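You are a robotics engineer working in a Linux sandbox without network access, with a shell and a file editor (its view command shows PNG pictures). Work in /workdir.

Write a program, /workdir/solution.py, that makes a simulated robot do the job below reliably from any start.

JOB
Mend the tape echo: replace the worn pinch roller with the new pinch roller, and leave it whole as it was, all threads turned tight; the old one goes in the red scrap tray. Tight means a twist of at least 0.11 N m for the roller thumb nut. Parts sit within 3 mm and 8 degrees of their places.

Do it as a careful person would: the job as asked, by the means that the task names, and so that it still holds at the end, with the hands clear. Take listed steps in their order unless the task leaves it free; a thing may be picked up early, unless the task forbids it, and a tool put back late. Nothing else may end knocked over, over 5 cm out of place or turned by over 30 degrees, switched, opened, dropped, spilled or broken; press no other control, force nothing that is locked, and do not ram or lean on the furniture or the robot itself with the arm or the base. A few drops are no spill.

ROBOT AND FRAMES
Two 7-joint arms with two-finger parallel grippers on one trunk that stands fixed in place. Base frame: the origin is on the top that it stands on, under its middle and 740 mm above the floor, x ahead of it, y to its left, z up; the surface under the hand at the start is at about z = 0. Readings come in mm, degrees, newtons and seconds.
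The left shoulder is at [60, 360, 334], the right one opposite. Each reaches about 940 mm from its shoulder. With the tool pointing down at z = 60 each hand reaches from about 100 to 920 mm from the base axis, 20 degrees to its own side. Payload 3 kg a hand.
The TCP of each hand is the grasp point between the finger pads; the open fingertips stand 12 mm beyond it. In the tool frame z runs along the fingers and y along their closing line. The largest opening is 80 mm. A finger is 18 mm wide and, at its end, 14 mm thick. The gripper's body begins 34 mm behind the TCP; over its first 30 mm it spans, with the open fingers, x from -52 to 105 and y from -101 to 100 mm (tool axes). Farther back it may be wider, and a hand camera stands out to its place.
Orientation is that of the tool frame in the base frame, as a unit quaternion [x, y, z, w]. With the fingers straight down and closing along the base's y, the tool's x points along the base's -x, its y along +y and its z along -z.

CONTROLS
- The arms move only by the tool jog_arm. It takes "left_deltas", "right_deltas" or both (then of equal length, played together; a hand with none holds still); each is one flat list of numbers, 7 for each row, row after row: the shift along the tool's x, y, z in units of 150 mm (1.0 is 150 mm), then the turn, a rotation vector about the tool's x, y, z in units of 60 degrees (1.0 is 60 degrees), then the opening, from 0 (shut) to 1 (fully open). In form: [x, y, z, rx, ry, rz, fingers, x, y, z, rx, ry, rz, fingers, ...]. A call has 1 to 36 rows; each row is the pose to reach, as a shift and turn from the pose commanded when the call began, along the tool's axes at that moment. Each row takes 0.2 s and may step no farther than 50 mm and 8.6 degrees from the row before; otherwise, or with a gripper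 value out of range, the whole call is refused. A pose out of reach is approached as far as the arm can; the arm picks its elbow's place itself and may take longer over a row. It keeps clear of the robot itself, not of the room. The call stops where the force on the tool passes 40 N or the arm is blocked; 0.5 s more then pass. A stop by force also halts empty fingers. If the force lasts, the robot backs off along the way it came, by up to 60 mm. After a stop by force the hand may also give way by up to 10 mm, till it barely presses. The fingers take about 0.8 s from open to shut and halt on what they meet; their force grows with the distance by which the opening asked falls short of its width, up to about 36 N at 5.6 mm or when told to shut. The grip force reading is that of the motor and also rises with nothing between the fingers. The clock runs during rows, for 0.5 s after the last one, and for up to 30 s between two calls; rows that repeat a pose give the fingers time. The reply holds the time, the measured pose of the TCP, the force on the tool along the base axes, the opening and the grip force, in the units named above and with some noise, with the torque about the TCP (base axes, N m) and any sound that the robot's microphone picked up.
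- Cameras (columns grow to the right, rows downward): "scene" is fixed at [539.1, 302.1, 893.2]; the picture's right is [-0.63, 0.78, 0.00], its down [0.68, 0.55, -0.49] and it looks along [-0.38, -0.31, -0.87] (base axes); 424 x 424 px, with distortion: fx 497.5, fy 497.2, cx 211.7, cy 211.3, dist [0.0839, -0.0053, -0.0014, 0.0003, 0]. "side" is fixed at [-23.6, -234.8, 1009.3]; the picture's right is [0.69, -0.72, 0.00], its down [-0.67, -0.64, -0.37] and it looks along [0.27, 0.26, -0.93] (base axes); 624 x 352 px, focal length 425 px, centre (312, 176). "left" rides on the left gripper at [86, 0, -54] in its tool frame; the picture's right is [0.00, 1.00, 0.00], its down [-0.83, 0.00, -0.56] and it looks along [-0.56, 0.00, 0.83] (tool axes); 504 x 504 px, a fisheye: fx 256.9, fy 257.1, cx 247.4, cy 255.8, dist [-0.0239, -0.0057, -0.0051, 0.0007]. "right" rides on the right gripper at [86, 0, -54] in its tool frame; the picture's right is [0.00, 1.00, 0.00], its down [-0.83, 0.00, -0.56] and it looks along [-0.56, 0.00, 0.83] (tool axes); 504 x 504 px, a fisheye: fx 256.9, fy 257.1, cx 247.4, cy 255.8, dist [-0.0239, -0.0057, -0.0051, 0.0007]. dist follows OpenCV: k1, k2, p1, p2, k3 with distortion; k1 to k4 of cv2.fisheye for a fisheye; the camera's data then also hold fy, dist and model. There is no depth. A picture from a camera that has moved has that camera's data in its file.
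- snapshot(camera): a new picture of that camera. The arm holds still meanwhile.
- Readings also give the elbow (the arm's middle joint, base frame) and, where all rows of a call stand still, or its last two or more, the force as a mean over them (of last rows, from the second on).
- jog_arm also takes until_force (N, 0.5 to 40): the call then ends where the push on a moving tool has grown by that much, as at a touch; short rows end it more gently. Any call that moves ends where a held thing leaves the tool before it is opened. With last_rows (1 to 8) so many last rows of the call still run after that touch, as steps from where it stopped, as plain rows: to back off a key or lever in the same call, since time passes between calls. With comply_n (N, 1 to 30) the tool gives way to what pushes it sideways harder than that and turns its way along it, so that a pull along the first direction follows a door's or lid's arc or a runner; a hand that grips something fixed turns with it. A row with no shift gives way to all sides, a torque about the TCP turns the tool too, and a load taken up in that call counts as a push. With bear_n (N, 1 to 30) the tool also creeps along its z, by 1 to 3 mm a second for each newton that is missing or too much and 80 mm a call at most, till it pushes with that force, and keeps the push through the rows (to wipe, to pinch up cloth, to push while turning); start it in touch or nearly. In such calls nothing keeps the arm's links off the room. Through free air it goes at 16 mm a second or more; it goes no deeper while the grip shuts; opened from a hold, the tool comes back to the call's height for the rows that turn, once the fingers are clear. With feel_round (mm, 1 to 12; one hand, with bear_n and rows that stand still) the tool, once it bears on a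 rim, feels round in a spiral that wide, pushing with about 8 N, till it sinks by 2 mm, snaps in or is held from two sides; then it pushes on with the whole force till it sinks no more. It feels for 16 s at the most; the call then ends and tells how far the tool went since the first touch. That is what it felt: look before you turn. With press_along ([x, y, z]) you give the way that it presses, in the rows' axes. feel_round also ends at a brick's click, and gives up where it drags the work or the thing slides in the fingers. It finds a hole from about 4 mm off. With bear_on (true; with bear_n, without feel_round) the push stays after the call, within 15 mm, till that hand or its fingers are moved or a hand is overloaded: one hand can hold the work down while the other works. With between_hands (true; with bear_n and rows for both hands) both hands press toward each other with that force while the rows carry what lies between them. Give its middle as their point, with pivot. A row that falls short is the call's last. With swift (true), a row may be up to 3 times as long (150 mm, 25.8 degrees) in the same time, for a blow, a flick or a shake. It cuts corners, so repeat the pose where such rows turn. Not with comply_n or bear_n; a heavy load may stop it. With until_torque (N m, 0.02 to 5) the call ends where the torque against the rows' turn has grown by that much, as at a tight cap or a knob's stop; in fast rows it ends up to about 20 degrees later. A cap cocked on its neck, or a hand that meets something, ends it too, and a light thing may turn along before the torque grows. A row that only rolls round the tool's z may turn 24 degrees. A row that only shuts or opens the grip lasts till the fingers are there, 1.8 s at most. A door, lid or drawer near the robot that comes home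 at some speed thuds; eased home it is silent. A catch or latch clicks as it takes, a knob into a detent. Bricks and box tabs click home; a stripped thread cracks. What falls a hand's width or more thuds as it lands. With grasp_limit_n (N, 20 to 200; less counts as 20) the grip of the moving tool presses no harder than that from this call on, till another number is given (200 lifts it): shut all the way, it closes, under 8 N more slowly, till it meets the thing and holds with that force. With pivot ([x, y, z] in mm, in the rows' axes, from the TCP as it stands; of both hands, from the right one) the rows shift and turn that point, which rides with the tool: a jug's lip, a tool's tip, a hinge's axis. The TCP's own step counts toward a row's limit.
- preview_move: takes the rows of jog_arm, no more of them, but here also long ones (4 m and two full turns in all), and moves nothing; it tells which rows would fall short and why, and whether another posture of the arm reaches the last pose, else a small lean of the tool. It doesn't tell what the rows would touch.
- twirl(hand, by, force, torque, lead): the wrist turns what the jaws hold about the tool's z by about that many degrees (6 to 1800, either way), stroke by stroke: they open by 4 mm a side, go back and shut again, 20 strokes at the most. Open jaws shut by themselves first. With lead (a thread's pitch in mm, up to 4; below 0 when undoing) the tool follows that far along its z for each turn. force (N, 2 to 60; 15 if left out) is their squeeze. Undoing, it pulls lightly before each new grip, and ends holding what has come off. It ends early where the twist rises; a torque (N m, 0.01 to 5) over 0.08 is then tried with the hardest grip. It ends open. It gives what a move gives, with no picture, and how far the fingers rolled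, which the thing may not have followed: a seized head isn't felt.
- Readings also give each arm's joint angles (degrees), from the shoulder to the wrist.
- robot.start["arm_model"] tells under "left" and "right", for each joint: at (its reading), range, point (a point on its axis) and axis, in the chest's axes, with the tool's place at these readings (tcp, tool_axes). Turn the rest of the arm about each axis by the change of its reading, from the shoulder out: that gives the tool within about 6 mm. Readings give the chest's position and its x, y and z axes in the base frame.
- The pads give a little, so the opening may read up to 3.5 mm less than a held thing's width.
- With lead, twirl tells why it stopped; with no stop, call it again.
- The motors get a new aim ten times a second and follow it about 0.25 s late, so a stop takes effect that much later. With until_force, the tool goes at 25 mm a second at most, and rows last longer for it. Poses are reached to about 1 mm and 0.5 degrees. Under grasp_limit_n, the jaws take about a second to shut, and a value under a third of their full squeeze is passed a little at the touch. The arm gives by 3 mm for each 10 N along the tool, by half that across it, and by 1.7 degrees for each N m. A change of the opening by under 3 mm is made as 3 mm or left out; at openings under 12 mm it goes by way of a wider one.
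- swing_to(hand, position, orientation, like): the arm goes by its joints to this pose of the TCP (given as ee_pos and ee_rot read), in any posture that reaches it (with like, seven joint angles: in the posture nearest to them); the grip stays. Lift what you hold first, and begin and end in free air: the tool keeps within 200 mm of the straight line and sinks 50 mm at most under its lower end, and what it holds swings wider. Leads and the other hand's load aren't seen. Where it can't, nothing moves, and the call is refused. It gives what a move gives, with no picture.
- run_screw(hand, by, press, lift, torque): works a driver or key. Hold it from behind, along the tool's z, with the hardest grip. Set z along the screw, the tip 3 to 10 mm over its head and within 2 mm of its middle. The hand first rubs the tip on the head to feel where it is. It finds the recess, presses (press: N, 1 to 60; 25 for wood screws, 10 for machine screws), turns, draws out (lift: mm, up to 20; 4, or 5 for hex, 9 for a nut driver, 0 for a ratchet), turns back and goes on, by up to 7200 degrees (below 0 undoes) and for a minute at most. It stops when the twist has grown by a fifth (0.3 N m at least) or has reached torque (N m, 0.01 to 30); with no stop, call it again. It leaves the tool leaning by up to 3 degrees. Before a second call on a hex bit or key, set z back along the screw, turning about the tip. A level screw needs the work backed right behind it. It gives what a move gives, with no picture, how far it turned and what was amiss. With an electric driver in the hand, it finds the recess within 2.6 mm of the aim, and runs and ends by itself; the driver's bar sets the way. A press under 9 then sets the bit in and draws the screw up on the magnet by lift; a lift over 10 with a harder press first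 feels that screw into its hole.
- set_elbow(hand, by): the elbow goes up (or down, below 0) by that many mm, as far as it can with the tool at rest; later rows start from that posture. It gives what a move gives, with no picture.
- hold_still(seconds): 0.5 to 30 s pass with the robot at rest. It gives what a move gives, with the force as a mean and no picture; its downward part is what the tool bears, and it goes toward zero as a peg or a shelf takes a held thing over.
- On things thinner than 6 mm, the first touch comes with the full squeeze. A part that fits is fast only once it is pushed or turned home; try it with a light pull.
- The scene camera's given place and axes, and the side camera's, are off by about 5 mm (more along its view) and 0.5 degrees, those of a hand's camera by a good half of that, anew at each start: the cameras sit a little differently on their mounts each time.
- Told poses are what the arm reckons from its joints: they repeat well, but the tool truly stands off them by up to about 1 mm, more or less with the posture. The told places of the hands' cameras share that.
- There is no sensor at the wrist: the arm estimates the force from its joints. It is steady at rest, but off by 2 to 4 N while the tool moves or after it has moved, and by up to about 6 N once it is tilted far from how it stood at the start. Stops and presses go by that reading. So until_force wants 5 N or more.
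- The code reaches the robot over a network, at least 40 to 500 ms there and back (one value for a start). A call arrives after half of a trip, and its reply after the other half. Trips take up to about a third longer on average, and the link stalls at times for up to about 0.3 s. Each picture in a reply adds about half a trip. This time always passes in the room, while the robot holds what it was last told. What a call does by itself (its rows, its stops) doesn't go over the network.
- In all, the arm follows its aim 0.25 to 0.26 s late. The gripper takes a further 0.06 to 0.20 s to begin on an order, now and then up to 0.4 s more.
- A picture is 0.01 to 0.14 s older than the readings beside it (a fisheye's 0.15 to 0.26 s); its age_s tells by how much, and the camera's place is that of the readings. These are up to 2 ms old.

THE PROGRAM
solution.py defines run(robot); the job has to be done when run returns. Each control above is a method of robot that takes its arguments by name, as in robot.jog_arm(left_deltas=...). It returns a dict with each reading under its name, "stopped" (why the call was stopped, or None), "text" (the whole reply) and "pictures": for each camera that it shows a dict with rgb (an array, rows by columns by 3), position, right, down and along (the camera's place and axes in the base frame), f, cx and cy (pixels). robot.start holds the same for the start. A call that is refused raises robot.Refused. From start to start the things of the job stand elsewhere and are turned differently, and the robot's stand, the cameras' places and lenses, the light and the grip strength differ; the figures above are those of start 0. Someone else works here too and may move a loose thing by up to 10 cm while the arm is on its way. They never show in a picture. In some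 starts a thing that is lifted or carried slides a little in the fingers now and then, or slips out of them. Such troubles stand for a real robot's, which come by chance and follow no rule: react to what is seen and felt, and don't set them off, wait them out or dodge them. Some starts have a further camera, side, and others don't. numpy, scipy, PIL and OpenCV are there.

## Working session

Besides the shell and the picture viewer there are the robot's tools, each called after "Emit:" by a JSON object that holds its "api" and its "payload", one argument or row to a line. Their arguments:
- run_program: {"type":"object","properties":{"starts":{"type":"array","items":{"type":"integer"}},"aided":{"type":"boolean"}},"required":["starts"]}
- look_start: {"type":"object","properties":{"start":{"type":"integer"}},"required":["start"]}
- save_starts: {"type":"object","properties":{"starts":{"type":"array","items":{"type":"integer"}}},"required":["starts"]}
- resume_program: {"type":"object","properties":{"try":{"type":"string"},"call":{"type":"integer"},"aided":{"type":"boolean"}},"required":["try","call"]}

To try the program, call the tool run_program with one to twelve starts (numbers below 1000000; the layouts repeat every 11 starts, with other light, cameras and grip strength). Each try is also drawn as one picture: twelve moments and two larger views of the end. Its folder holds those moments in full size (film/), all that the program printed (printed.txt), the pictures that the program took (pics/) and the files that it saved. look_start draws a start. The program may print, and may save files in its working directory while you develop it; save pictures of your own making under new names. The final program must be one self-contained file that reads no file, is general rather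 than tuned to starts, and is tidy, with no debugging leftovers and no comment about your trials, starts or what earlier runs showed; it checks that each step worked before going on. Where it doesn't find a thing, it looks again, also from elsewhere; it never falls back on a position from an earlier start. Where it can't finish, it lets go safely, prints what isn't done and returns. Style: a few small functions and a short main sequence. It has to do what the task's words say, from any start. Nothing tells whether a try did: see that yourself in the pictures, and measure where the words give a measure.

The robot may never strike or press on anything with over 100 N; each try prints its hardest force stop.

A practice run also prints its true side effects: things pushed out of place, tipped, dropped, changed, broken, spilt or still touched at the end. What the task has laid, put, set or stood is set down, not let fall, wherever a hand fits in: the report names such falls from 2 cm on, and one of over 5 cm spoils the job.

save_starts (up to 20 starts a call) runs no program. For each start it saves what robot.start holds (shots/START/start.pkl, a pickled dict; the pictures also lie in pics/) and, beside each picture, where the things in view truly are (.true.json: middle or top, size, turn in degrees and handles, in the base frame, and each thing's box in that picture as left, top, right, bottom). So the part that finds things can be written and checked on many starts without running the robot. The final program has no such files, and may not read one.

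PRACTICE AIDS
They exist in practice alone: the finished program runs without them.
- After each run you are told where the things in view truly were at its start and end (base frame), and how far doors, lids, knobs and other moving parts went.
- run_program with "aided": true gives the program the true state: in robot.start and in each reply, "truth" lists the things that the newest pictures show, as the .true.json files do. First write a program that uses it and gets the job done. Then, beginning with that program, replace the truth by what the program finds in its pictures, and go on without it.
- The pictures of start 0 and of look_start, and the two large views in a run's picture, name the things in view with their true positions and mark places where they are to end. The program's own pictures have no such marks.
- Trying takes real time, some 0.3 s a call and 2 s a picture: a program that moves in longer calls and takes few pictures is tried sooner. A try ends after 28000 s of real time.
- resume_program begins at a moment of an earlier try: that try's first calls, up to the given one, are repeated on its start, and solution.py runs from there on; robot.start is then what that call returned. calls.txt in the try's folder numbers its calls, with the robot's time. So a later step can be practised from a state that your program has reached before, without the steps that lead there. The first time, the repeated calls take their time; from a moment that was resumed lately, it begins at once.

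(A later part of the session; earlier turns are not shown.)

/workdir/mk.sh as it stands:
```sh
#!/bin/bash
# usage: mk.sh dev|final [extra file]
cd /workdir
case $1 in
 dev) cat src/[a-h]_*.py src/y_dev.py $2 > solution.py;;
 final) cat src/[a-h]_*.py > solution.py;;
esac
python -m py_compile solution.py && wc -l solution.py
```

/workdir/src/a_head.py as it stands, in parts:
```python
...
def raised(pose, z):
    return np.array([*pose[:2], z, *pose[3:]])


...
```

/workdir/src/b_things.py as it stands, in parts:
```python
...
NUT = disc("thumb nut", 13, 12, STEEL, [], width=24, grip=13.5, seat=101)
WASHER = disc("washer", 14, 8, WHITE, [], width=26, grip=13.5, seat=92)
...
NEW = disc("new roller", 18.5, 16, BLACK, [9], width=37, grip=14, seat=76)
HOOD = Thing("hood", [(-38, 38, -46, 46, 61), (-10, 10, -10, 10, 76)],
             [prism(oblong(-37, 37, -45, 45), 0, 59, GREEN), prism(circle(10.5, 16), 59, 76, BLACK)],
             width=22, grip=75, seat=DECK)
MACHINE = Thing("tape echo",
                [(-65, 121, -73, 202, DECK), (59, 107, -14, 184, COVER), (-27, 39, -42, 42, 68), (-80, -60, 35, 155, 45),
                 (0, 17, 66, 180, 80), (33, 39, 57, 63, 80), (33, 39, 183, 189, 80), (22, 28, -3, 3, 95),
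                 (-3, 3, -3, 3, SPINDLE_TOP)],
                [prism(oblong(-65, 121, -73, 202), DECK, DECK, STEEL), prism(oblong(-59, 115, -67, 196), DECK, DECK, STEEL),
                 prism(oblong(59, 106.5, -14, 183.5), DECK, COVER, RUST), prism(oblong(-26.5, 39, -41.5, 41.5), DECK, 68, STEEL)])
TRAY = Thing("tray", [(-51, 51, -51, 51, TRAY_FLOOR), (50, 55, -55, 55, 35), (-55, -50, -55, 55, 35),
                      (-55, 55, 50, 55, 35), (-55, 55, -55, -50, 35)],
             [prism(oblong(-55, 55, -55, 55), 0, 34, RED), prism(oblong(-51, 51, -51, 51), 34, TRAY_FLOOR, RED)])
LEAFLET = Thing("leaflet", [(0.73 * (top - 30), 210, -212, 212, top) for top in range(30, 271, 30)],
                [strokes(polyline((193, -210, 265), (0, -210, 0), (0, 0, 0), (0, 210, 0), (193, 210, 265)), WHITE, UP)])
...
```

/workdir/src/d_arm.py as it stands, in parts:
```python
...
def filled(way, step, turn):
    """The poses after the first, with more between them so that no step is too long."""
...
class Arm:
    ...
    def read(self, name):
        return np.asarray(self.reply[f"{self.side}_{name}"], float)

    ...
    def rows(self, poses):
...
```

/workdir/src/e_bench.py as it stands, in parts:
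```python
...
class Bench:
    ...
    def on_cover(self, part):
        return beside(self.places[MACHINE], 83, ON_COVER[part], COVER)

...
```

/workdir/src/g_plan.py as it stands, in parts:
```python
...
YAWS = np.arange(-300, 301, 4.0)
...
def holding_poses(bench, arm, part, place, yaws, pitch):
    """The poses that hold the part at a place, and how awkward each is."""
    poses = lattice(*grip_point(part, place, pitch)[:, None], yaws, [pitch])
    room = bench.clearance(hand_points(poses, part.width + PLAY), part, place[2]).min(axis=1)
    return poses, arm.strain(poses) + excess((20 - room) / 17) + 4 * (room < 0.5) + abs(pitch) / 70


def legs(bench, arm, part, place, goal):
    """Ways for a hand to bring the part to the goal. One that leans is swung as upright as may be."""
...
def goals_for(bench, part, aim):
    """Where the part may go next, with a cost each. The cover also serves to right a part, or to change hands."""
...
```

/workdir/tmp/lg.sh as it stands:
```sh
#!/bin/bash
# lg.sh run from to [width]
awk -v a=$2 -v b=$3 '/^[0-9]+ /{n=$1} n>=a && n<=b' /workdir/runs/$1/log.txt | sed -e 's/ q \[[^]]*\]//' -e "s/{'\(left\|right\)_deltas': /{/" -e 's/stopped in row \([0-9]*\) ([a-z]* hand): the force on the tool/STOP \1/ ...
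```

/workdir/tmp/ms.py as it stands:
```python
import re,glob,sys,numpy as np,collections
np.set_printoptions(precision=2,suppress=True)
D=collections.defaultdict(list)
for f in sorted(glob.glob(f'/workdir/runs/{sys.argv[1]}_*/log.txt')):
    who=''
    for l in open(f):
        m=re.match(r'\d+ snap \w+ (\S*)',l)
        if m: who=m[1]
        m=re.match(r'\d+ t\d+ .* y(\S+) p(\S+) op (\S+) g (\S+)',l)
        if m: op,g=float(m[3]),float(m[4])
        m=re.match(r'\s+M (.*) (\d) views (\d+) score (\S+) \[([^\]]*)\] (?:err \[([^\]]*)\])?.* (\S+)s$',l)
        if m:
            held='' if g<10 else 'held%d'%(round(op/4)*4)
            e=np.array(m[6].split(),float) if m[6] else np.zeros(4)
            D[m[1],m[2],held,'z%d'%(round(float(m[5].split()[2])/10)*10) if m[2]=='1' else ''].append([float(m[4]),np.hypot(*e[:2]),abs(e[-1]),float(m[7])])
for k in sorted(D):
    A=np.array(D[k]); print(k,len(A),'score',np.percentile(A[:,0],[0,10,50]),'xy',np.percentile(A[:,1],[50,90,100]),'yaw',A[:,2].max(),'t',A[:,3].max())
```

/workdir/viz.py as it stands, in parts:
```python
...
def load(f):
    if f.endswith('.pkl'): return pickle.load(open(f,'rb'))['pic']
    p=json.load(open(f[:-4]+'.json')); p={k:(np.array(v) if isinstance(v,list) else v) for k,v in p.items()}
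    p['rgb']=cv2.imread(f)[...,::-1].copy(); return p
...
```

```bash
cd /workdir; tmp/lg.sh 012_start37 128 170 230; tail -68 runs/013_start48/log.txt | grep right | cut -c1-250
```

```text
128 preview {26} left hand would fall short: row 17, 18 (row 17: the arm would meet the robot's body; short by 20.0 mm and 0.0 degrees; another posture of the arm reaches the last pose)
129 preview {26} left hand would fall short: row 17 (row 17: the arm would meet the robot's body; short by 20.0 mm and 0.0 degrees; another posture of the arm reaches the last pose)
130 preview {26} left hand would fall short: row 17, 18 (row 17: the arm would meet the robot's body; short by 20.0 mm and 0.0 degrees; another posture of the arm reaches the last pose)
131 preview {27} left hand would fall short: row 18 (row 18: the arm would meet the robot's body; short by 21.0 mm and 0.0 degrees; another posture of the arm reaches the last pose)
132 preview {27} left hand would fall short: row 18 (row 18: the arm would meet the robot's body; short by 21.0 mm and 0.0 degrees; another posture of the arm reaches the last pose)
133 preview {27} ok
134 t337 take>travel l {1} [339.6 389.7 620.3] y0.1 p-0.0 op 51.1 g 0.1 F [0.2, -0.5, 1.1] 
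135 t342 take>travel l {22} [258.8 69.5 339. ] y-60.4 p7.3 op 51.1 g 0.1 F [0.1, 0.8, -0.4] 
136 t347 take>travel l {22} [ 175.5 -251.8 144.8] y-121.5 p14.7 op 51.1 g 0.1 F [-0.8, -0.2, -0.2] 
137 t348 take>travel l {1} [ 171.9 -265.1 144.4] y-124.2 p14.9 op 51.1 g 0.0 F [0.4, 1.1, 0.2] 
138 t352 take>travel>lower l {20, uf: 12} [ 172.6 -266.5 46.3] y-124.1 p15.0 op 51.1 g 0.1 F [-1.2, 0.4, 1.0] 
139 snap left take>find ('find', 'new roller', array([ 173., -266., 0., 0.]), array([266., 1., 15.]))
140 t353 take l {1} [ 172.8 -266.4 46.5] y-124.1 p15.0 op 51.1 g 0.1 F [-1.2, 0.4, 1.0] 
141 t355 take>lower l {7, uf: 12} [ 172.6 -266.1 15.8] y-123.8 p15.2 op 51.1 g 0.1 F [0.9, -0.3, 0.3] 
142 t357 take>grip l {2} [ 172.7 -266.1 15.6] y-123.8 p15.2 op 37.1 g 36.0 F [1.2, -0.4, 0.5] 
 T new roller [173.0, -267.0, 8.0] yaw -114.0 tilt 0 [0.0, 16.0]
143 preview {27} ok
144 t358 put>set_down>travel l {2} [ 173.1 -265.2 41. ] y-123.8 p15.1 op 37.1 g 35.3 F [-0.7, 1.0, -0.5] 
 T new roller [173.0, -266.0, 34.0] yaw -114.0 tilt 0 [26.0, 42.0]
145 t363 put>set_down>travel l {22} [283.4 74.4 112.3] y179.1 p15.1 op 37.1 g 35.7 F [0.0, -0.5, 0.1] 
 T new roller [283.0, 74.0, 105.0] yaw -171.0 tilt 1 [97.0, 114.0]
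146 t365 put>set_down>travel l {5} [312.2 163.4 104.9] y164.2 p14.9 op 37.1 g 36.0 F [-0.8, -0.3, 0.3] 
 T new roller [312.0, 163.0, 98.0] yaw 174.0 tilt 1 [90.0, 106.0]
147 t366 put>set_down>travel>lower l {2, uf: 12} [312.1 163.3 113.8] y164.3 p14.8 op 37.1 g 35.1 F [0.2, 1.5, -0.8] 
 T new roller [312.0, 163.0, 107.0] yaw 174.0 tilt 1 [98.0, 115.0]
148 t368 put>set_down>lower l {7, uf: 6} [312. 163.9 86.8] y164.3 p14.8 op 37.1 g 35.7 F [-1.1, 0.2, 2.0] STOP 7 changed by as much as was asked
 T new roller [312.0, 164.0, 80.0] yaw 173.0 tilt 0 [72.0, 88.0]
149 t369 put>set_down>lower l {2, uf: 6} [312.3 163.5 86.9] y164.1 p15.0 op 37.1 g 35.5 F [-0.7, -0.6, -0.1] STOP 2 changed by as much as was asked
 T new roller [313.0, 163.0, 80.0] yaw 173.0 tilt 0 [72.0, 88.0]
150 t370 let_go>grip l {2} [312.4 163.5 86.8] y164.0 p15.4 op 51.1 g 0.1 F [-0.5, -0.4, 0.3] 
151 t371 let_go l {3} [312.5 163.9 116.9] y164.1 p15.4 op 51.1 g 0.0 F [-0.3, -0.6, -0.4] 
152 t372 let_go>lift_elbow set_e l {'by': 300} [312.6 163.6 116.9] y164.1 p15.5 op 51.1 g 0.1 F [-0.2, 0.0, 0.6] 
153 snap left find ('find', 'new roller', array([312.5, 163.6, 72. , 15. ]), array([266., 1., 15.]))
154 t374 take>next_leg>make_way_for>rest l {7} [311.3 164.8 339.7] y164.1 p14.9 op 51.1 g 0.1 F [1.2, 0.9, -0.4] 
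155 t379 take>next_leg>make_way_for>rest swing l {'position': [340, np.float64(389.9), 620], 'orientation': [0, 1, 0, 0], 'like': [0, -42, 0, 112, 0, 110, 0]} [339.7 390.6 619.8] y0.1 p-0.0 op 51.1 g 0.0 F [1.2, 0.6, 0.0] 
156 preview {27} ok
157 t380 take>travel r {1} [ 339.8 -390.3 619.9] y-0.1 p-0.0 op 50.8 g 0.2 F [-0.7, 1.0, -0.7] 
158 t385 take>travel r {22} [323.5 -70.6 327.4] y22.8 p-0.2 op 50.8 g 0.0 F [1.3, -3.2, -1.0] 
159 t389 take>travel r {16} [312.2 162.8 144.3] y39.9 p-0.2 op 50.8 g 0.1 F [1.1, -2.2, -2.8] 
160 t391 take>travel>lower r {6, uf: 12} [312.8 163.4 116.5] y39.9 p-0.1 op 50.8 g 0.0 F [0.7, -1.2, -0.5] 
161 snap right take>find ('find', 'new roller', array([313., 163., 72., 0.]), array([266., 1., 15.]))
162 t392 take r {1} [313.1 162.1 116.2] y40.3 p0.1 op 50.8 g 0.1 F [1.1, -1.1, -1.0] 
163 t393 take>lower r {7, uf: 12} [313.5 163.2 85.8] y40.3 p-0.1 op 50.8 g 0.1 F [0.2, -0.9, -0.7] 
164 t395 take>grip r {2} [313.5 163.2 85.9] y40.3 p-0.1 op 37.1 g 36.0 F [0.4, -0.9, -0.5] 
165 preview {12} ok
166 t396 put>slide_on>travel r {1} [313.4 163. 99.7] y40.3 p-0.1 op 37.1 g 36.3 F [0.1, 0.2, -1.2] 
 T new roller [313.0, 163.0, 94.0] yaw 173.0 tilt 0 [86.0, 102.0]
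167 t398 put>slide_on>travel r {9} [265.3 0.6 137.4] y39.8 p0.3 op 37.1 g 35.9 F [2.3, -0.5, -1.2] 
 T new roller [265.0, 0.0, 131.0] yaw 173.0 tilt 0 [123.0, 140.0]
168 t399 put>slide_on>travel>lower r {1, uf: 12} [265.4 1.1 136.2] y40.3 p0.2 op 37.1 g 36.2 F [1.4, -0.7, -1.3] 
 T new roller [265.0, 1.0, 130.0] yaw 173.0 tilt 0 [122.0, 138.0]
169 t408 put>slide_on>press r {8, 'bear_n': 8, 'feel_round': 4} [266.1 0.5 89.8] y40.7 p0.2 op 37.1 g 35.8 F [-0.1, -0.5, -0.7] {'the right tool went since the first touch': [0.1, -0.8, 0.0]} stopped in row 8 (right hand): it sank
 T new roller [266.0, 0.0, 84.0] yaw 174.0 tilt 0 [76.0, 92.0]
170 t409 let_go>grip r {2} [266.1 0.5 89.8] y40.7 p0.2 op 51.1 g 0.0 F [0.2, -0.7, -0.8] 
 T new roller [266.0, 0.0, 84.0] yaw 173.0 tilt 0 [76.0, 92.0]
93 t326 let_go jog_a r {'right_deltas': 4} [253.  386.3  45. ] y-148.1 p0.1 op 51.3 g 0.0 F [0.0, 0.4, -0.1] q [  58   69   31   59  -34   60 -123]  
95 snap right find>find ('find', 'worn roller', array([253.1, 386.5,   4. ,  76.5,   0. ,   0. ]), array([264.5,   1.3,   0. ,  14.9,   0. ,   0. ]))
96 t333 next_leg>next_leg>make_way_for>rest jog_a r {'right_deltas': 12} [251.  387.3 339.2] y-148.1 p0.2 op 51.3 g 0.0 F [-3.9, 1.2, -0.6] q [  60   59   47   34  -39   96 -127]  
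120 preview {'right_deltas': 34} right hand would fall short: row 14, 15, 16, 17, 18, 19, 20, 21, 22 (row 14: the arm would meet the robot's body; short by 16.0 mm and 2.0 degrees; another posture of the arm reaches the last pose)
121 preview {'right_deltas': 35} right hand would fall short: row 14, 15, 16, 17, 18, 19, 20, 21, 22, 23 (row 14: the arm would meet the robot's body; short by 10.0 mm and 1.0 degrees; another posture of the arm reaches the last pose
122 preview {'right_deltas': 34} right hand would fall short: row 14, 15, 16, 17, 18, 19, 20, 21, 22 (row 14: the arm would meet the robot's body; short by 16.0 mm and 2.0 degrees; another posture of the arm reaches the last pose)
123 preview {'right_deltas': 34} right hand would fall short: row 14, 15, 16, 17, 18, 19, 20, 21, 22 (row 14: the arm would meet the robot's body; short by 16.0 mm and 2.0 degrees; another posture of the arm reaches the last pose)
124 preview {'right_deltas': 34} right hand would fall short: row 14, 15, 16, 17, 18, 19, 20, 21, 22 (row 14: the arm would meet the robot's body; short by 16.0 mm and 2.0 degrees; another posture of the arm reaches the last pose)
125 preview {'right_deltas': 35} right hand would fall short: row 14, 15, 16, 17, 18, 19, 20, 21, 22, 23 (row 14: the arm would meet the robot's body; short by 10.0 mm and 1.0 degrees; another posture of the arm reaches the last pose
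128 preview {'right_deltas': 25} right hand would fall short: row 9, 10, 11, 12, 13, 14, 15, 16 (row 9: the arm would meet the robot's body; short by 10.0 mm and 1.0 degrees; another posture of the arm reaches the last pose)
130 preview {'right_deltas': 26} right hand would fall short: row 10, 11, 12, 13, 14, 15, 16 (row 10: the arm would meet the robot's body; short by 24.0 mm and 3.0 degrees; another posture of the arm reaches the last pose)
141 preview {'right_deltas': 28} right hand would fall short: row 10, 11, 12, 13, 14, 15, 16 (row 10: the arm would meet the robot's body; short by 24.0 mm and 3.0 degrees; another posture of the arm reaches the last pose)
143 preview {'right_deltas': 33} right hand would fall short: row 11, 12, 13, 14, 15, 16, 17, 18, 19, 20, 21, 22, 23, 24, 25 (row 11: the arm would meet the robot's body; short by 4.0 mm and 0.0 degrees; another posture of the arm re
148 preview {'right_deltas': 33} right hand would fall short: row 11, 12, 13, 14, 15, 16, 17, 18, 19, 20, 21, 22, 23, 24, 25, 26 (row 11: the arm would meet the robot's body; short by 4.0 mm and 0.0 degrees; another posture of the ar
149 preview {'right_deltas': 33} right hand would fall short: row 11, 12, 13, 14, 15, 16, 17, 18, 19, 20, 21, 22, 23, 24, 25, 27 (row 11: the arm would meet the robot's body; short by 25.0 mm and 1.0 degrees; another posture of the a
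152 preview {'right_deltas': 33} right hand would fall short: row 11, 12, 13, 14, 15, 16, 17, 18, 19, 20, 21, 22, 23, 24, 25, 26 (row 11: the arm would meet the robot's body; short by 4.0 mm and 0.0 degrees; another posture of the ar
154 preview {'right_deltas': 33} right hand would fall short: row 11, 12, 13, 14, 15, 16, 17, 18, 19, 20, 21, 22, 23, 24, 25, 26 (row 11: the arm would meet the robot's body; short by 4.0 mm and 0.0 degrees; another posture of the ar
155 preview {'right_deltas': 33} right hand would fall short: row 11, 12, 13, 14, 15, 16, 17, 18, 19, 20, 21, 22, 23, 24, 25 (row 11: the arm would meet the robot's body; short by 4.0 mm and 0.0 degrees; another posture of the arm re
157 preview {'right_deltas': 35} right hand would fall short: row 11, 12, 13, 14, 15, 16, 17, 18, 19, 20, 21, 22, 23, 24, 25, 26 (row 11: the arm would meet the robot's body; short by 25.0 mm and 1.0 degrees; another posture of the a
```

View /workdir/runs/013_start48/film/11_349s.png

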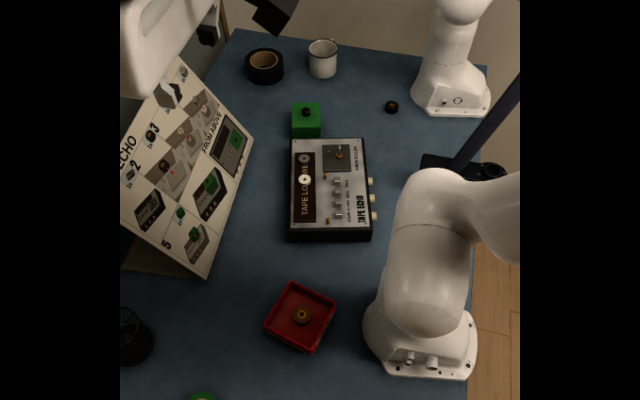

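```bash
cd /workdir; cat > tmp/cand.py <<'E'
import sys,pickle,os
os.chdir('/workdir/tmp')
exec(''.join(open('/workdir/src/'+f).read() for f in sorted(os.listdir('/workdir/src')) if f[0]<'i'))
np.set_printoptions(precision=1,suppress=True,linewidth=200)
class Rb: Refused=Exception
rb=Rb(); rb.start=pickle.load(open('/workdir/shots/4/start.pkl','rb'))
b=Bench(rb)
b.places={MACHINE:np.array([264.5,1.3,0,14.9,0,0]),HOOD:np.array([385,-130,0,15.7,0,0.]),TRAY:np.array([252.4,389.6,0,76.5,0,0]),NEW:np.array([172.2,-266.5,0,0,0,0]),LEAFLET:np.array([492.6,153.4,0,5.4,0,0])}
for p in NUT,WASHER: b.places[p]=b.on_cover(p)
for a in b.arms: a.pose=np.array([340,1.08*a.shoulder[1],620,0,0.]); a.resting=True
ch=[leg._replace(cost=leg.cost+c) for c,g in goals_for(b,NEW,'seat') for a in b.arms for leg in legs(b,a,NEW,b.places[NEW],g)]
for l in sorted(ch,key=lambda l:l.cost)[:75]: print('%.2f'%l.cost,l.arm.side,l.take,l.give)
for pitch in (-30,-15,0,15):
  for a in b.arms:
    P,c=holding_poses(b,a,NEW,b.places[NEW],YAWS[::5],pitch); print(a.side,pitch,c)
print(YAWS[::5])
E
python tmp/cand.py
```

```text
1.48 left [ 172.2 -266.5   17.4   -8.   -30. ] [307.4 162.8  89.4  -8.  -30. ]
1.50 left [ 172.2 -266.5   17.4   -8.   -30. ] [307.4 162.8  89.4 -20.  -30. ]
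1.58 left [ 172.2 -266.5   17.4   -8.   -30. ] [307.4 162.8  89.4 -60.  -30. ]
1.76 left [ 172.2 -266.5   17.4   -8.   -30. ] [307.4 162.8  89.4  24.  -30. ]
1.86 left [ 172.2 -266.5   17.4   -8.   -30. ] [ 307.4  162.8   89.4 -100.   -30. ]
2.51 left [ 172.2 -266.5   16.2    0.   -15. ] [307.4 162.8  88.2 -28.  -15. ]
2.53 left [ 172.2 -266.5   16.2    0.   -15. ] [307.4 162.8  88.2 -16.  -15. ]
2.61 left [ 172.2 -266.5   16.2    0.   -15. ] [307.4 162.8  88.2 -60.  -15. ]
2.62 left [ 172.2 -266.5   16.2 -124.    15. ] [ 307.4  162.8   88.2 -208.    15. ]
2.77 left [ 172.2 -266.5   16.2 -124.    15. ] [ 307.4  162.8   88.2 -176.    15. ]
2.88 left [ 172.2 -266.5   16.2 -124.    15. ] [ 307.4  162.8   88.2 -220.    15. ]
3.00 left [ 172.2 -266.5   16.2    0.   -15. ] [307.4 162.8  88.2  24.  -15. ]
3.13 left [ 172.2 -266.5   16.2    0.   -15. ] [ 307.4  162.8   88.2 -100.   -15. ]
3.23 left [ 172.2 -266.5   17.4   -8.   -30. ] [ 307.4  162.8   89.4 -140.   -30. ]
3.36 left [ 172.2 -266.5   16.2 -124.    15. ] [ 307.4  162.8   88.2 -136.    15. ]
4.02 left [ 172.2 -266.5   16.2 -124.    15. ] [307.4 162.8  88.2  48.   15. ]
4.06 left [ 172.2 -266.5   17.4   -8.   -30. ] [307.4 162.8  89.4  64.  -30. ]
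4.08 left [ 172.2 -266.5   16.2    0.   -15. ] [ 307.4  162.8   88.2 -140.   -15. ]
4.41 left [ 172.2 -266.5   16.2 -124.    15. ] [307.4 162.8  88.2 -96.   15. ]
4.47 left [ 172.2 -266.5   16.2 -124.    15. ] [307.4 162.8  88.2  64.   15. ]
4.63 left [ 172.2 -266.5   16.2 -124.    15. ] [307.4 162.8  88.2  20.   15. ]
4.85 left [ 172.2 -266.5   16.2    0.   -15. ] [307.4 162.8  88.2  64.  -15. ]
5.02 right [ 172.2 -266.5   17.4   -4.   -30. ] [307.4 162.8  89.4  -4.  -30. ]
5.09 right [ 172.2 -266.5   17.4   -4.   -30. ] [307.4 162.8  89.4 -20.  -30. ]
5.10 right [ 172.2 -266.5   17.4   -4.   -30. ] [307.4 162.8  89.4  24.  -30. ]
5.15 right [ 172.2 -266.5   17.4   -4.   -30. ] [307.4 162.8  89.4  64.  -30. ]
5.20 left [ 172.2 -266.5   16.2    0.   -15. ] [ 307.4  162.8   88.2 -180.   -15. ]
5.22 left [ 172.2 -266.5   16.2 -124.    15. ] [307.4 162.8  88.2 -56.   15. ]
5.23 right [ 172.2 -266.5   17.4   -4.   -30. ] [307.4 162.8  89.4 104.  -30. ]
5.25 left [ 172.2 -266.5   17.4   -8.   -30. ] [ 307.4  162.8   89.4 -180.   -30. ]
5.31 right [ 172.2 -266.5   17.4   -4.   -30. ] [307.4 162.8  89.4 144.  -30. ]
5.39 left [ 172.2 -266.5   14.     0.     0. ] [264.5   1.3  90.    0.    0. ]
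5.42 right [ 172.2 -266.5   17.4   -4.   -30. ] [307.4 162.8  89.4 192.  -30. ]
5.43 left [ 172.2 -266.5   14.  -144.     0. ] [ 264.5    1.3   90.  -144.     0. ]
5.45 left [ 172.2 -266.5   14.  -180.     0. ] [ 264.5    1.3   90.  -180.     0. ]
5.47 right [ 172.2 -266.5   17.4   -4.   -30. ] [307.4 162.8  89.4 224.  -30. ]
5.47 left [ 172.2 -266.5   14.  -136.     0. ] [ 264.5    1.3   90.  -136.     0. ]
5.48 left [ 172.2 -266.5   14.     0.     0. ] [264.5   1.3  90.   24.    0. ]
5.50 left [ 172.2 -266.5   14.   -20.     0. ] [264.5   1.3  90.  -20.    0. ]
5.85 left [ 172.2 -266.5   16.2    0.   -15. ] [ 307.4  162.8   88.2 -220.   -15. ]
5.89 left [ 172.2 -266.5   17.4   -8.   -30. ] [ 307.4  162.8   89.4 -220.   -30. ]
6.19 left [ 172.2 -266.5   14.  -220.     0. ] [ 264.5    1.3   90.  -220.     0. ]
6.63 left [ 172.2 -266.5   14.   -84.     0. ] [264.5   1.3  90.  -84.    0. ]
7.05 right [ 172.2 -266.5   17.4   -4.   -30. ] [307.4 162.8  89.4 264.  -30. ]
7.30 left [ 172.2 -266.5   16.2 -124.    15. ] [ 307.4  162.8   88.2 -260.    15. ]
7.41 left [ 172.2 -266.5   14.   -20.     0. ] [307.4 162.8  86.  -20.    0. ]
7.41 left [ 172.2 -266.5   14.   -16.     0. ] [307.4 162.8  86.  -16.    0. ]
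7.42 left [ 172.2 -266.5   14.   -60.     0. ] [307.4 162.8  86.  -60.    0. ]
7.44 left [ 172.2 -266.5   14.  -112.     0. ] [ 307.4  162.8   86.  -112.     0. ]
7.47 left [ 172.2 -266.5   14.  -140.     0. ] [ 307.4  162.8   86.  -140.     0. ]
7.47 left [ 172.2 -266.5   14.  -200.     0. ] [ 307.4  162.8   86.  -200.     0. ]
7.48 left [ 172.2 -266.5   14.     0.     0. ] [307.4 162.8  86.   24.    0. ]
7.54 right [ 172.2 -266.5   16.2    4.   -15. ] [307.4 162.8  88.2   4.  -15. ]
7.60 right [ 172.2 -266.5   16.2    4.   -15. ] [307.4 162.8  88.2  24.  -15. ]
7.62 right [ 172.2 -266.5   16.2    4.   -15. ] [307.4 162.8  88.2 -20.  -15. ]
7.64 right [ 172.2 -266.5   16.2    4.   -15. ] [307.4 162.8  88.2  64.  -15. ]
7.72 right [ 172.2 -266.5   16.2    4.   -15. ] [307.4 162.8  88.2 104.  -15. ]
7.72 left [ 172.2 -266.5   14.  -220.     0. ] [ 307.4  162.8   86.  -220.     0. ]
7.80 right [ 172.2 -266.5   16.2    4.   -15. ] [307.4 162.8  88.2 144.  -15. ]
7.92 right [ 172.2 -266.5   16.2    4.   -15. ] [307.4 162.8  88.2 192.  -15. ]
7.96 right [ 172.2 -266.5   16.2    4.   -15. ] [307.4 162.8  88.2 224.  -15. ]
8.43 left [ 172.2 -266.5   14.     0.     0. ] [307.4 162.8  86.   64.    0. ]
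8.46 right [ 172.2 -266.5   17.4   -4.   -30. ] [307.4 162.8  89.4 -60.  -30. ]
8.56 right [ 172.2 -266.5   16.2  236.    15. ] [307.4 162.8  88.2 236.   15. ]
8.61 right [ 172.2 -266.5   16.2  236.    15. ] [307.4 162.8  88.2 220.   15. ]
8.64 left [ 172.2 -266.5   14.  -248.     0. ] [ 264.5    1.3   90.  -264.     0. ]
8.67 right [ 172.2 -266.5   16.2  236.    15. ] [307.4 162.8  88.2 180.   15. ]
8.73 right [ 172.2 -266.5   16.2  236.    15. ] [307.4 162.8  88.2 140.   15. ]
8.81 right [ 172.2 -266.5   16.2  236.    15. ] [307.4 162.8  88.2 100.   15. ]
8.90 right [ 172.2 -266.5   16.2  236.    15. ] [307.4 162.8  88.2  60.   15. ]
8.99 right [ 172.2 -266.5   16.2  236.    15. ] [307.4 162.8  88.2  20.   15. ]
9.11 right [ 172.2 -266.5   16.2  236.    15. ] [307.4 162.8  88.2 -20.   15. ]
9.28 left [ 172.2 -266.5   14.     0.     0. ] [264.5   1.3  90.   64.    0. ]
9.52 left [ 172.2 -266.5   16.2 -124.    15. ] [307.4 162.8  88.2 104.   15. ]
9.53 right [ 172.2 -266.5   16.2    4.   -15. ] [307.4 162.8  88.2 264.  -15. ]
left -30 [ 10.    7.4   6.    5.8   5.8   5.8   5.8   5.8   5.8   5.9   6.1   6.2   6.1   5.9   1.7   0.8   6.5   8.5  11.7  16.3  22.1  29.2  37.6  47.2  58.1  70.4  83.9  98.7 115.  132.4 150.9]
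right -30 [117.5 101.9  87.8  75.2  64.   53.7  44.   34.9  27.1  22.   18.3  15.   12.4  10.7   5.7   4.1   8.7   8.6   8.7   9.1   9.8  10.7  11.7  12.4  12.3  11.6  11.   13.1  16.5  20.5  25. ]
left -15 [  9.8   7.2   5.8   5.6   5.6   5.6   5.6   5.6   5.6   5.6   5.6   5.6   5.6   5.6   5.6   1.4   6.3   8.3  11.5  16.1  21.9  29.   37.3  47.   57.9  70.1  83.6  98.4 114.5 131.8 150.4]
right -15 [119.6 103.8  89.4  76.3  64.4  53.5  43.6  34.8  27.4  21.9  17.8  14.8  12.8  11.8  11.4   6.9  10.8  10.7  10.8  11.1  11.4  11.8  12.1  12.1  11.9  11.4  11.4  13.   16.1  20.3  25.4]
left 0 [  9.6   6.9   5.6   5.4   5.4   5.4   5.4   5.4   5.4   5.4   5.4   5.4   5.4   5.4   5.4   5.4   6.1   8.1  11.3  15.8  21.7  28.8  37.1  46.8  57.7  69.9  83.4  98.2 114.3 131.6 150.2]
right 0 [120.6 104.6  89.8  76.3  64.1  53.2  43.5  35.2  28.1  22.3  17.7  14.5  12.5  11.8  11.8  11.8  11.8  11.8  11.8  11.8  11.8  11.8  11.8  11.8  11.8  11.8  12.   13.4  16.   19.9  25.1]
left 15 [  9.8   7.2   5.8   5.6   5.6   5.6   5.6   5.6   5.6   1.4   5.6   5.6   5.6   5.6   5.6   5.6   6.3   8.3  11.5  16.1  21.9  29.   37.3  47.   57.9  70.1  83.6  94.2 114.5 131.8 150.4]
right 15 [120.2 104.6  90.1  76.6  64.1  52.8  42.8  34.1  27.   17.   17.   14.1  12.5  12.1  12.1  11.9  11.4  11.2  11.4  11.9  12.2  12.1  11.8  11.4  11.1  10.8  10.9   8.1  15.3  19.5  25.1]
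[-300. -280. -260. -240. -220. -200. -180. -160. -140. -120. -100.  -80.  -60.  -40.  -20.    0.   20.   40.   60.   80.  100.  120.  140.  160.  180.  200.  220.  240.  260.  280.  300.]
```

```bash
cd /workdir; cat > tmp/probe_base.py <<'E'

def run(robot):
    bench = Bench(robot)
    out = []
    for xy in [(172, -266), (150, -230), (200, -330), (120, -180), (190, -420), (150,-60)]:
      for arm in bench.arms:
        arm.opening = 51
        if xy == (190, -420) and arm.side == 'left': continue
        for pitch in (-45, -30, -15, 0, 15):
            line = ''
            yaws = np.arange(-240, 61, 15) if arm.side == 'left' else np.arange(-90, 211, 15)
            for yaw in yaws:
                take = np.array([*xy, 16, yaw, pitch])
                way = [np.array([340, xy[1], 300, yaw, pitch]), np.array([320, xy[1], 60, yaw, pitch]), raised(take, 50), take]
                poses = filled([arm.pose, *way], 60, 20)
                t = robot.preview_move(**arm.rows(poses))['text']
                out.append((xy, arm.side, pitch, yaw, len(poses), t))
                line += '.' if 'short' not in t else 'B' if "robot's body" in t else 'O' if 'other arm' in t else 'x'
            print(xy, arm.side, '%4d' % pitch, line)
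    _pk.dump(out, open('probe.pkl', 'wb'))
E
./mk.sh dev tmp/probe_base.py; grep -n "" runs/013_start48/calls.txt | sed -n 94,100p | cut -c1-150
```

```text
870 solution.py
94:94 327.9 s set_elbow
95:95 328.1 s snapshot
96:96 333.1 s jog_arm
97:97 337.0 s swing_to
98:98 337.2 s preview_move
99:99 337.4 s preview_move
100:100 337.6 s preview_move
```

Emit:
{"api": "resume_program", "payload": {
  "try": "013_start48",
  "call": 97,
  "aided": true
}}

```text
start 48: the program ran to its end; ended at 529 s after 1155 calls; force stops 0; side effects: none; picture: runs/014_start48/film.png
truly, at the start (base frame, mm): tape echo middle [270.0, 69.0, 55.0], turned -75.0 degrees; new pinch roller middle [173.0, -266.0, 8.0], turned -114.0 degrees; green roller hood middle [272.0, 2.0, 101.0], turned -75.0 degrees; red scrap tray inside top [254.0, 391.0, 4.0], turned -103.0 degrees; tape echo leaflet middle [590.0, 159.0, 133.0], turned -85.0 degrees; duct tape middle [570.0, -330.0, 24.0], turned -105.0 degrees; pen pot middle [560.0, 520.0, 49.0], turned -71.0 degrees
truly, at the end (base frame, mm): tape echo middle [270.0, 69.0, 55.0], turned -75.0 degrees; new pinch roller middle [173.0, -266.0, 8.0], turned -114.0 degrees; white roller washer middle [326.0, 96.0, 76.0], turned -51.0 degrees; roller thumb nut middle [343.0, 38.0, 78.0], turned 105.0 degrees; green roller hood middle [385.0, -130.0, 38.0], turned -74.0 degrees; worn pinch roller middle [253.0, 388.0, 12.0], turned -75.0 degrees; red scrap tray inside top [254.0, 392.0, 4.0], turned -103.0 degrees
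(172, -266) left  -45 BBBBOOOOOxxxxxxx.....
(172, -266) left  -30 BBBBOOOOOOxxxxBBBBBBB
(172, -266) left  -15 BBBBOOOBOBBBBBBBBBBBB
(172, -266) left    0 BBBBBBBBBBBBBBBBBBBBO
(172, -266) left   15 BBBB......BBBBBBBBBOO
(172, -266) right  -45 xBBBBB.......BBBxBxxx
(172, -266) right  -30 BxxxxxBBxxBBxBxxBBxBx
(172, -266) right  -15 BxxxxxxxxxxxxxxBxxxBB
(172, -266) right    0 xxxxxxxxxxxxxxxxxxxxB
(172, -266) right   15 xxxBxxxxBBxBBxxxxxxxB
(150, -230) left  -45 BBBBBOOOOOxxxxxB.....
(150, -230) left  -30 BBBBOOOOOOBBBBBBB.BBB
(150, -230) left  -15 BBBBBOOOOOBBBBBBBBBBB
(150, -230) left    0 BBBBBB...B.BBBBBBBBBB
(150, -230) left   15 BBBBB......BBBBBOBBBO
(150, -230) right  -45 xxBBBB........BBBxxBx
(150, -230) right  -30 BxxxBxx.BBBB..BxxBBBB
(150, -230) right  -15 BBxxxxxxxxxxxxxxBBxBB
(150, -230) right    0 xxxxxxxxxxxxxxxxxxxxx
(150, -230) right   15 xxxxBBxxxxBBBBBxxxxxx
(200, -330) left  -45 BBBOOOOxxOxxxxxxx...B
(200, -330) left  -30 BBBBOOOxxOOxxxxxBBBBB
(200, -330) left  -15 BBBBBBOOBxxxxxxBBBBBO
(200, -330) left    0 BBBBBBBBBBBBBBBBBBBOO
(200, -330) left   15 xxxBB.BBBBBBBBBBBBBOO
(200, -330) right  -45 BBBB.......BBBBxxxxxx
(200, -330) right  -30 xxxxxBxBBBxBxxBBxxxxx
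(200, -330) right  -15 xxxxBxBBxxxxxBBBBBBBB
(200, -330) right    0 xxxxxxxxxxxxxxxxxxBBB
(200, -330) right   15 xBBBBBBBBBBBxxxxBxxBB
(120, -180) left  -45 BB.BBBBOOOOBBBBB.....
(120, -180) left  -30 ..BBBOOOOOOBBBBB.....
(120, -180) left  -15 ..BBBOOOOOOOBBBBB...B
(120, -180) left    0 .BBBBB.......BBBB..BB
(120, -180) left   15 BBBBB.........BBBOOBB
(120, -180) right  -45 BxxxBB........BB.BBBB
(120, -180) right  -30 xBBxxB..........xxxxB
(120, -180) right  -15 .BBxxxxxxxBB.xxxBBxxx
(120, -180) right    0 xxxxxxxxxxxxxxxxxxxxx
(120, -180) right   15 .xxxxBBBBBBBBBBxxxxxx
(190, -420) right  -45 B.......BBBBBBxxxxxxx
(190, -420) right  -30 xxBBBBBxBxxxBBBxxxxxx
(190, -420) right  -15 xxxxxxxxxBxxBBBBBBBBB
(190, -420) right    0 xxxxxxxxxxxxxxxxxBBBB
(190, -420) right   15 BBBBBBBxxxxxxxxxxxBBB
(150, -60) left  -45 BBBBBBBB.............
(150, -60) left  -30 .....................
(150, -60) left  -15 .....................
(150, -60) left    0 .....................
(150, -60) left   15 ..............BB..BBB
(150, -60) right  -45 ............BB..BBBBB
(150, -60) right  -30 .....................
(150, -60) right  -15 .....................
(150, -60) right    0 BB...................
(150, -60) right   15 BBB.BB...............
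```

```bash
cd /workdir; python tmp/ms.py 013; grep -H "SEARCH" runs/013_*/log.txt | cut -c1-140
```

```text
('hood', '1', '', 'z0') 24 score [0.27 0.82 0.93] xy [ 0.78  1.65 75.7 ] yaw 179.2 t 0.2
('hood', '1', '', 'z60') 23 score [0.75 0.8  0.88] xy [0.64 1.39 1.51] yaw 179.1 t 0.2
('hood', '2', '', '') 6 score [0.75 0.84 1.06] xy [1.93 6.46 9.32] yaw 179.7 t 1.9
('hood', '3', '', '') 12 score [0.91 0.96 0.99] xy [1.38 2.37 2.52] yaw 0.8 t 5.8
('leaflet', '3', '', '') 12 score [0.86 0.89 0.94] xy [ 3.69 10.49 11.56] yaw 0.7 t 5.4
('new roller', '1', '', 'z0') 15 score [0.08 0.82 0.94] xy [ 0.85  1.22 46.09] yaw 0.0 t 0.1
('new roller', '1', '', 'z10') 4 score [0.68 0.69 0.72] xy [11.04 12.24 12.52] yaw 0.0 t 0.1
('new roller', '1', '', 'z70') 9 score [0.59 0.61 0.72] xy [0.81 1.4  1.57] yaw 0.0 t 0.1
('new roller', '1', '', 'z80') 10 score [0.58 0.59 0.71] xy [0.5  1.32 1.7 ] yaw 0.0 t 0.1
('new roller', '2', '', '') 4 score [0.85 0.86 0.91] xy [1.59 2.03 2.21] yaw 0.0 t 1.3
('new roller', '3', '', '') 12 score [0.65 0.68 0.76] xy [2.03 2.51 3.54] yaw 0.0 t 2.2
('open finger pads', '1', '', 'z620') 23 score [0.97 1.01 1.06] xy [0. 0. 0.] yaw 0.0 t 0.1
('open finger pads', '1', '', 'z630') 1 score [1.15 1.15 1.15] xy [0. 0. 0.] yaw 0.0 t 0.1
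('tape echo', '1', 'held20', 'z0') 10 score [0.45 0.48 0.51] xy [2.41 2.9  3.22] yaw 0.8 t 0.3
('tape echo', '1', 'held24', 'z0') 35 score [0.39 0.54 0.63] xy [ 2.86  3.66 12.02] yaw 0.8 t 0.3
('tape echo', '1', 'held28', 'z0') 13 score [0.37 0.42 0.54] xy [ 2.9   5.54 10.57] yaw 1.0 t 0.3
('tape echo', '1', 'held36', 'z0') 25 score [0.35 0.44 0.66] xy [2.2  3.46 3.55] yaw 0.9 t 0.3
('tape echo', '2', 'held24', '') 2 score [0.75 0.75 0.77] xy [1.42 1.47 1.49] yaw 0.9 t 2.6
('tape echo', '2', 'held28', '') 1 score [0.8 0.8 0.8] xy [1.52 1.52 1.52] yaw 0.1 t 2.5
('tape echo', '2', 'held36', '') 2 score [0.72 0.73 0.76] xy [2.07 2.79 2.97] yaw 0.7 t 2.6
('tape echo', '3', '', '') 12 score [0.59 0.59 0.61] xy [2.31 3.59 4.66] yaw 1.2 t 0.2
('thumb nut', '1', '', 'z100') 23 score [0.71 0.79 0.85] xy [0.81 1.18 1.5 ] yaw 0.0 t 0.1
('thumb nut', '1', '', 'z70') 22 score [0.84 0.85 0.89] xy [0.82 1.26 1.36] yaw 0.0 t 0.1
('thumb nut', '2', '', '') 2 score [0.84 0.85 0.87] xy [1.03 1.5  1.62] yaw 0.0 t 1.1
('tray', '1', 'held36', 'z0') 12 score [0.65 0.66 0.76] xy [4.37 5.48 7.24] yaw 1.0 t 0.2
('tray', '3', '', '') 12 score [0.81 0.84 1.  ] xy [2.45 5.03 6.  ] yaw 0.9 t 3.7
('washer', '1', '', 'z70') 28 score [0.99 1.01 1.11] xy [0.57 1.27 1.8 ] yaw 0.0 t 0.1
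('washer', '1', '', 'z90') 22 score [0.71 0.82 0.94] xy [0.55 1.2  1.39] yaw 0.0 t 0.1
('worn roller', '1', '', 'z0') 12 score [0.78 0.83 0.93] xy [0.78 1.44 2.1 ] yaw 0.0 t 0.1
('worn roller', '1', '', 'z70') 14 score [0.76 0.77 0.88] xy [0.59 1.08 1.36] yaw 0.0 t 0.1
('worn roller', '1', '', 'z80') 12 score [0.65 0.68 0.72] xy [0.72 1.13 1.58] yaw 0.0 t 0.1
runs/013_start46/log.txt:   SEARCH hood [ 294.  -114.5   62.     5.7    0.     0. ]
runs/013_start47/log.txt:   SEARCH tape echo [ 235.8 -141.4    0.   -28.8    0.     0. ]
runs/013_start47/log.txt:   SEARCH tape echo [ 236.6 -141.1    0.   -29.1    0.     0. ]
runs/013_start47/log.txt:   SEARCH tape echo [ 238.4 -143.2    0.   -28.8    0.     0. ]
runs/013_start47/log.txt:   SEARCH new roller [322.  -91.9  76.  -29.4   0.    0. ]
runs/013_start49/log.txt:   SEARCH hood [ 415.  -340.6    0.    -1.5    0.     0. ]
runs/013_start50/log.txt:   SEARCH thumb nut [180.3 -47.2 101.  -10.1   0.    0. ]
runs/013_start52/log.txt:   SEARCH hood [230.5 -31.4   0.  -17.2   0.    0. ]
runs/013_start52/log.txt:   SEARCH tape echo [225.8 -29.1   0.  -17.    0.    0. ]
runs/013_start54/log.txt:   SEARCH new roller [ 223.2 -382.1    0.    -4.3    0.     0. ]
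runs/013_start55/log.txt:   SEARCH tape echo [ 175.1 -134.1    0.   -12.6    0.     0. ]
```

```bash
cd /workdir; grep -h "screw_tight" runs/01[23]_*/log.txt | sed -e 's/ q \[[^]]*\]//' | awk '{print}' | sed -e "s/.*'by': \([0-9]*\).*torque': 0.16} \[\([^]]*\)\].*rolled': \([-0-9.]*\).*/\1 [\2] \3/" | awk '{printf "%s z%s r%s | ", $1, $(NF-1), $NF; if ($1==40) printf "\n"}' | head -50
```

```text
1800 z116.6] r1000.0 | 1800 z112.9] r900.0 | 1800 z113.6] r275.0 | 40 z113.4] r2.0 | 
1800 z118.4] r930.0 | 1800 z115.4] r900.0 | 1800 z113.5] r326.0 | 40 z113.3] r2.0 | 
1800 z115.4] r1170.0 | 1800 z113.3] r900.0 | 1800 z113.3] r64.0 | 40 z113.2] r2.0 | 
1800 z118.3] r950.0 | 1800 z115.5] r900.0 | 1800 z114.1] r301.0 | 40 z] r1.0 | 
1800 z118.8] r1020.0 | 1800 z117.6] r900.0 | 1800 z116.1] r223.0 | 40 z115.9] r2.0 | 
1800 z114.5] r1200.0 | 1800 z112.5] r890.0 | 1800 z112.6] r94.0 | 40 z112.6] r2.0 | 
1800 z117.5] r1190.0 | 1800 z116.2] r900.0 | 1800 z115.6] r56.0 | 40 z115.4] r2.0 | 
1800 z116.2] r1200.0 | 1800 z] r900.0 | 1800 z114.6] r56.0 | 40 z114.4] r2.0 | 
1800 z116.3] r1010.0 | 1800 z114.1] r900.0 | 1800 z113.1] r274.0 | 40 z] r2.0 | 
1800 z118.4] r960.0 | 1800 z115.5] r900.0 | 1800 z114.8] r289.0 | 40 z114.5] r2.0 | 
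1800 z] r930.0 | 1800 z113.6] r910.0 | 1800 z111.9] r311.0 | 40 z112.1] r2.0 | 
1800 z116.9] r1170.0 | 1800 z114.6] r900.0 | 1800 z114.3] r64.0 | 40 z114.2] r2.0 | 
1800 z116.7] r1030.0 | 1800 z114.2] r900.0 | 1800 z113.3] r223.0 | 40 z113.1] r2.0 | 
1800 z119.6] r1020.0 | 1800 z] r900.0 | 1800 z117.7] r223.0 | 1800 z116.7] r1100.0 | 1800 z115.2] r900.0 | 1800 z114.4] r150.0 | 40 z114.2] r2.0 | 
1800 z116.6] r1190.0 | 1800 z113.9] r900.0 | 1800 z113.8] r64.0 | 40 z113.7] r2.0 | 
1800 z116.9] r1190.0 | 1800 z] r900.0 | 1800 z115.5] r56.0 | 40 z115.2] r2.0 | 
1800 z119.3] r1200.0 | 1800 z116.7] r900.0 | 1800 z115.9] r56.0 | 40 z115.7] r1.0 | 
1800 z] r1020.0 | 1800 z114.9] r900.0 | 1800 z114.6] r224.0 | 40 z114.5] r1.0 | 
1800 z118.4] r1040.0 | 1800 z117.1] r900.0 | 1800 z116.9] r223.0 | 40 z116.7] r2.0 | 
1800 z] r940.0 | 1800 z] r900.0 | 1800 z115.1] r301.0 | 40 z114.9] r2.0 | 
```

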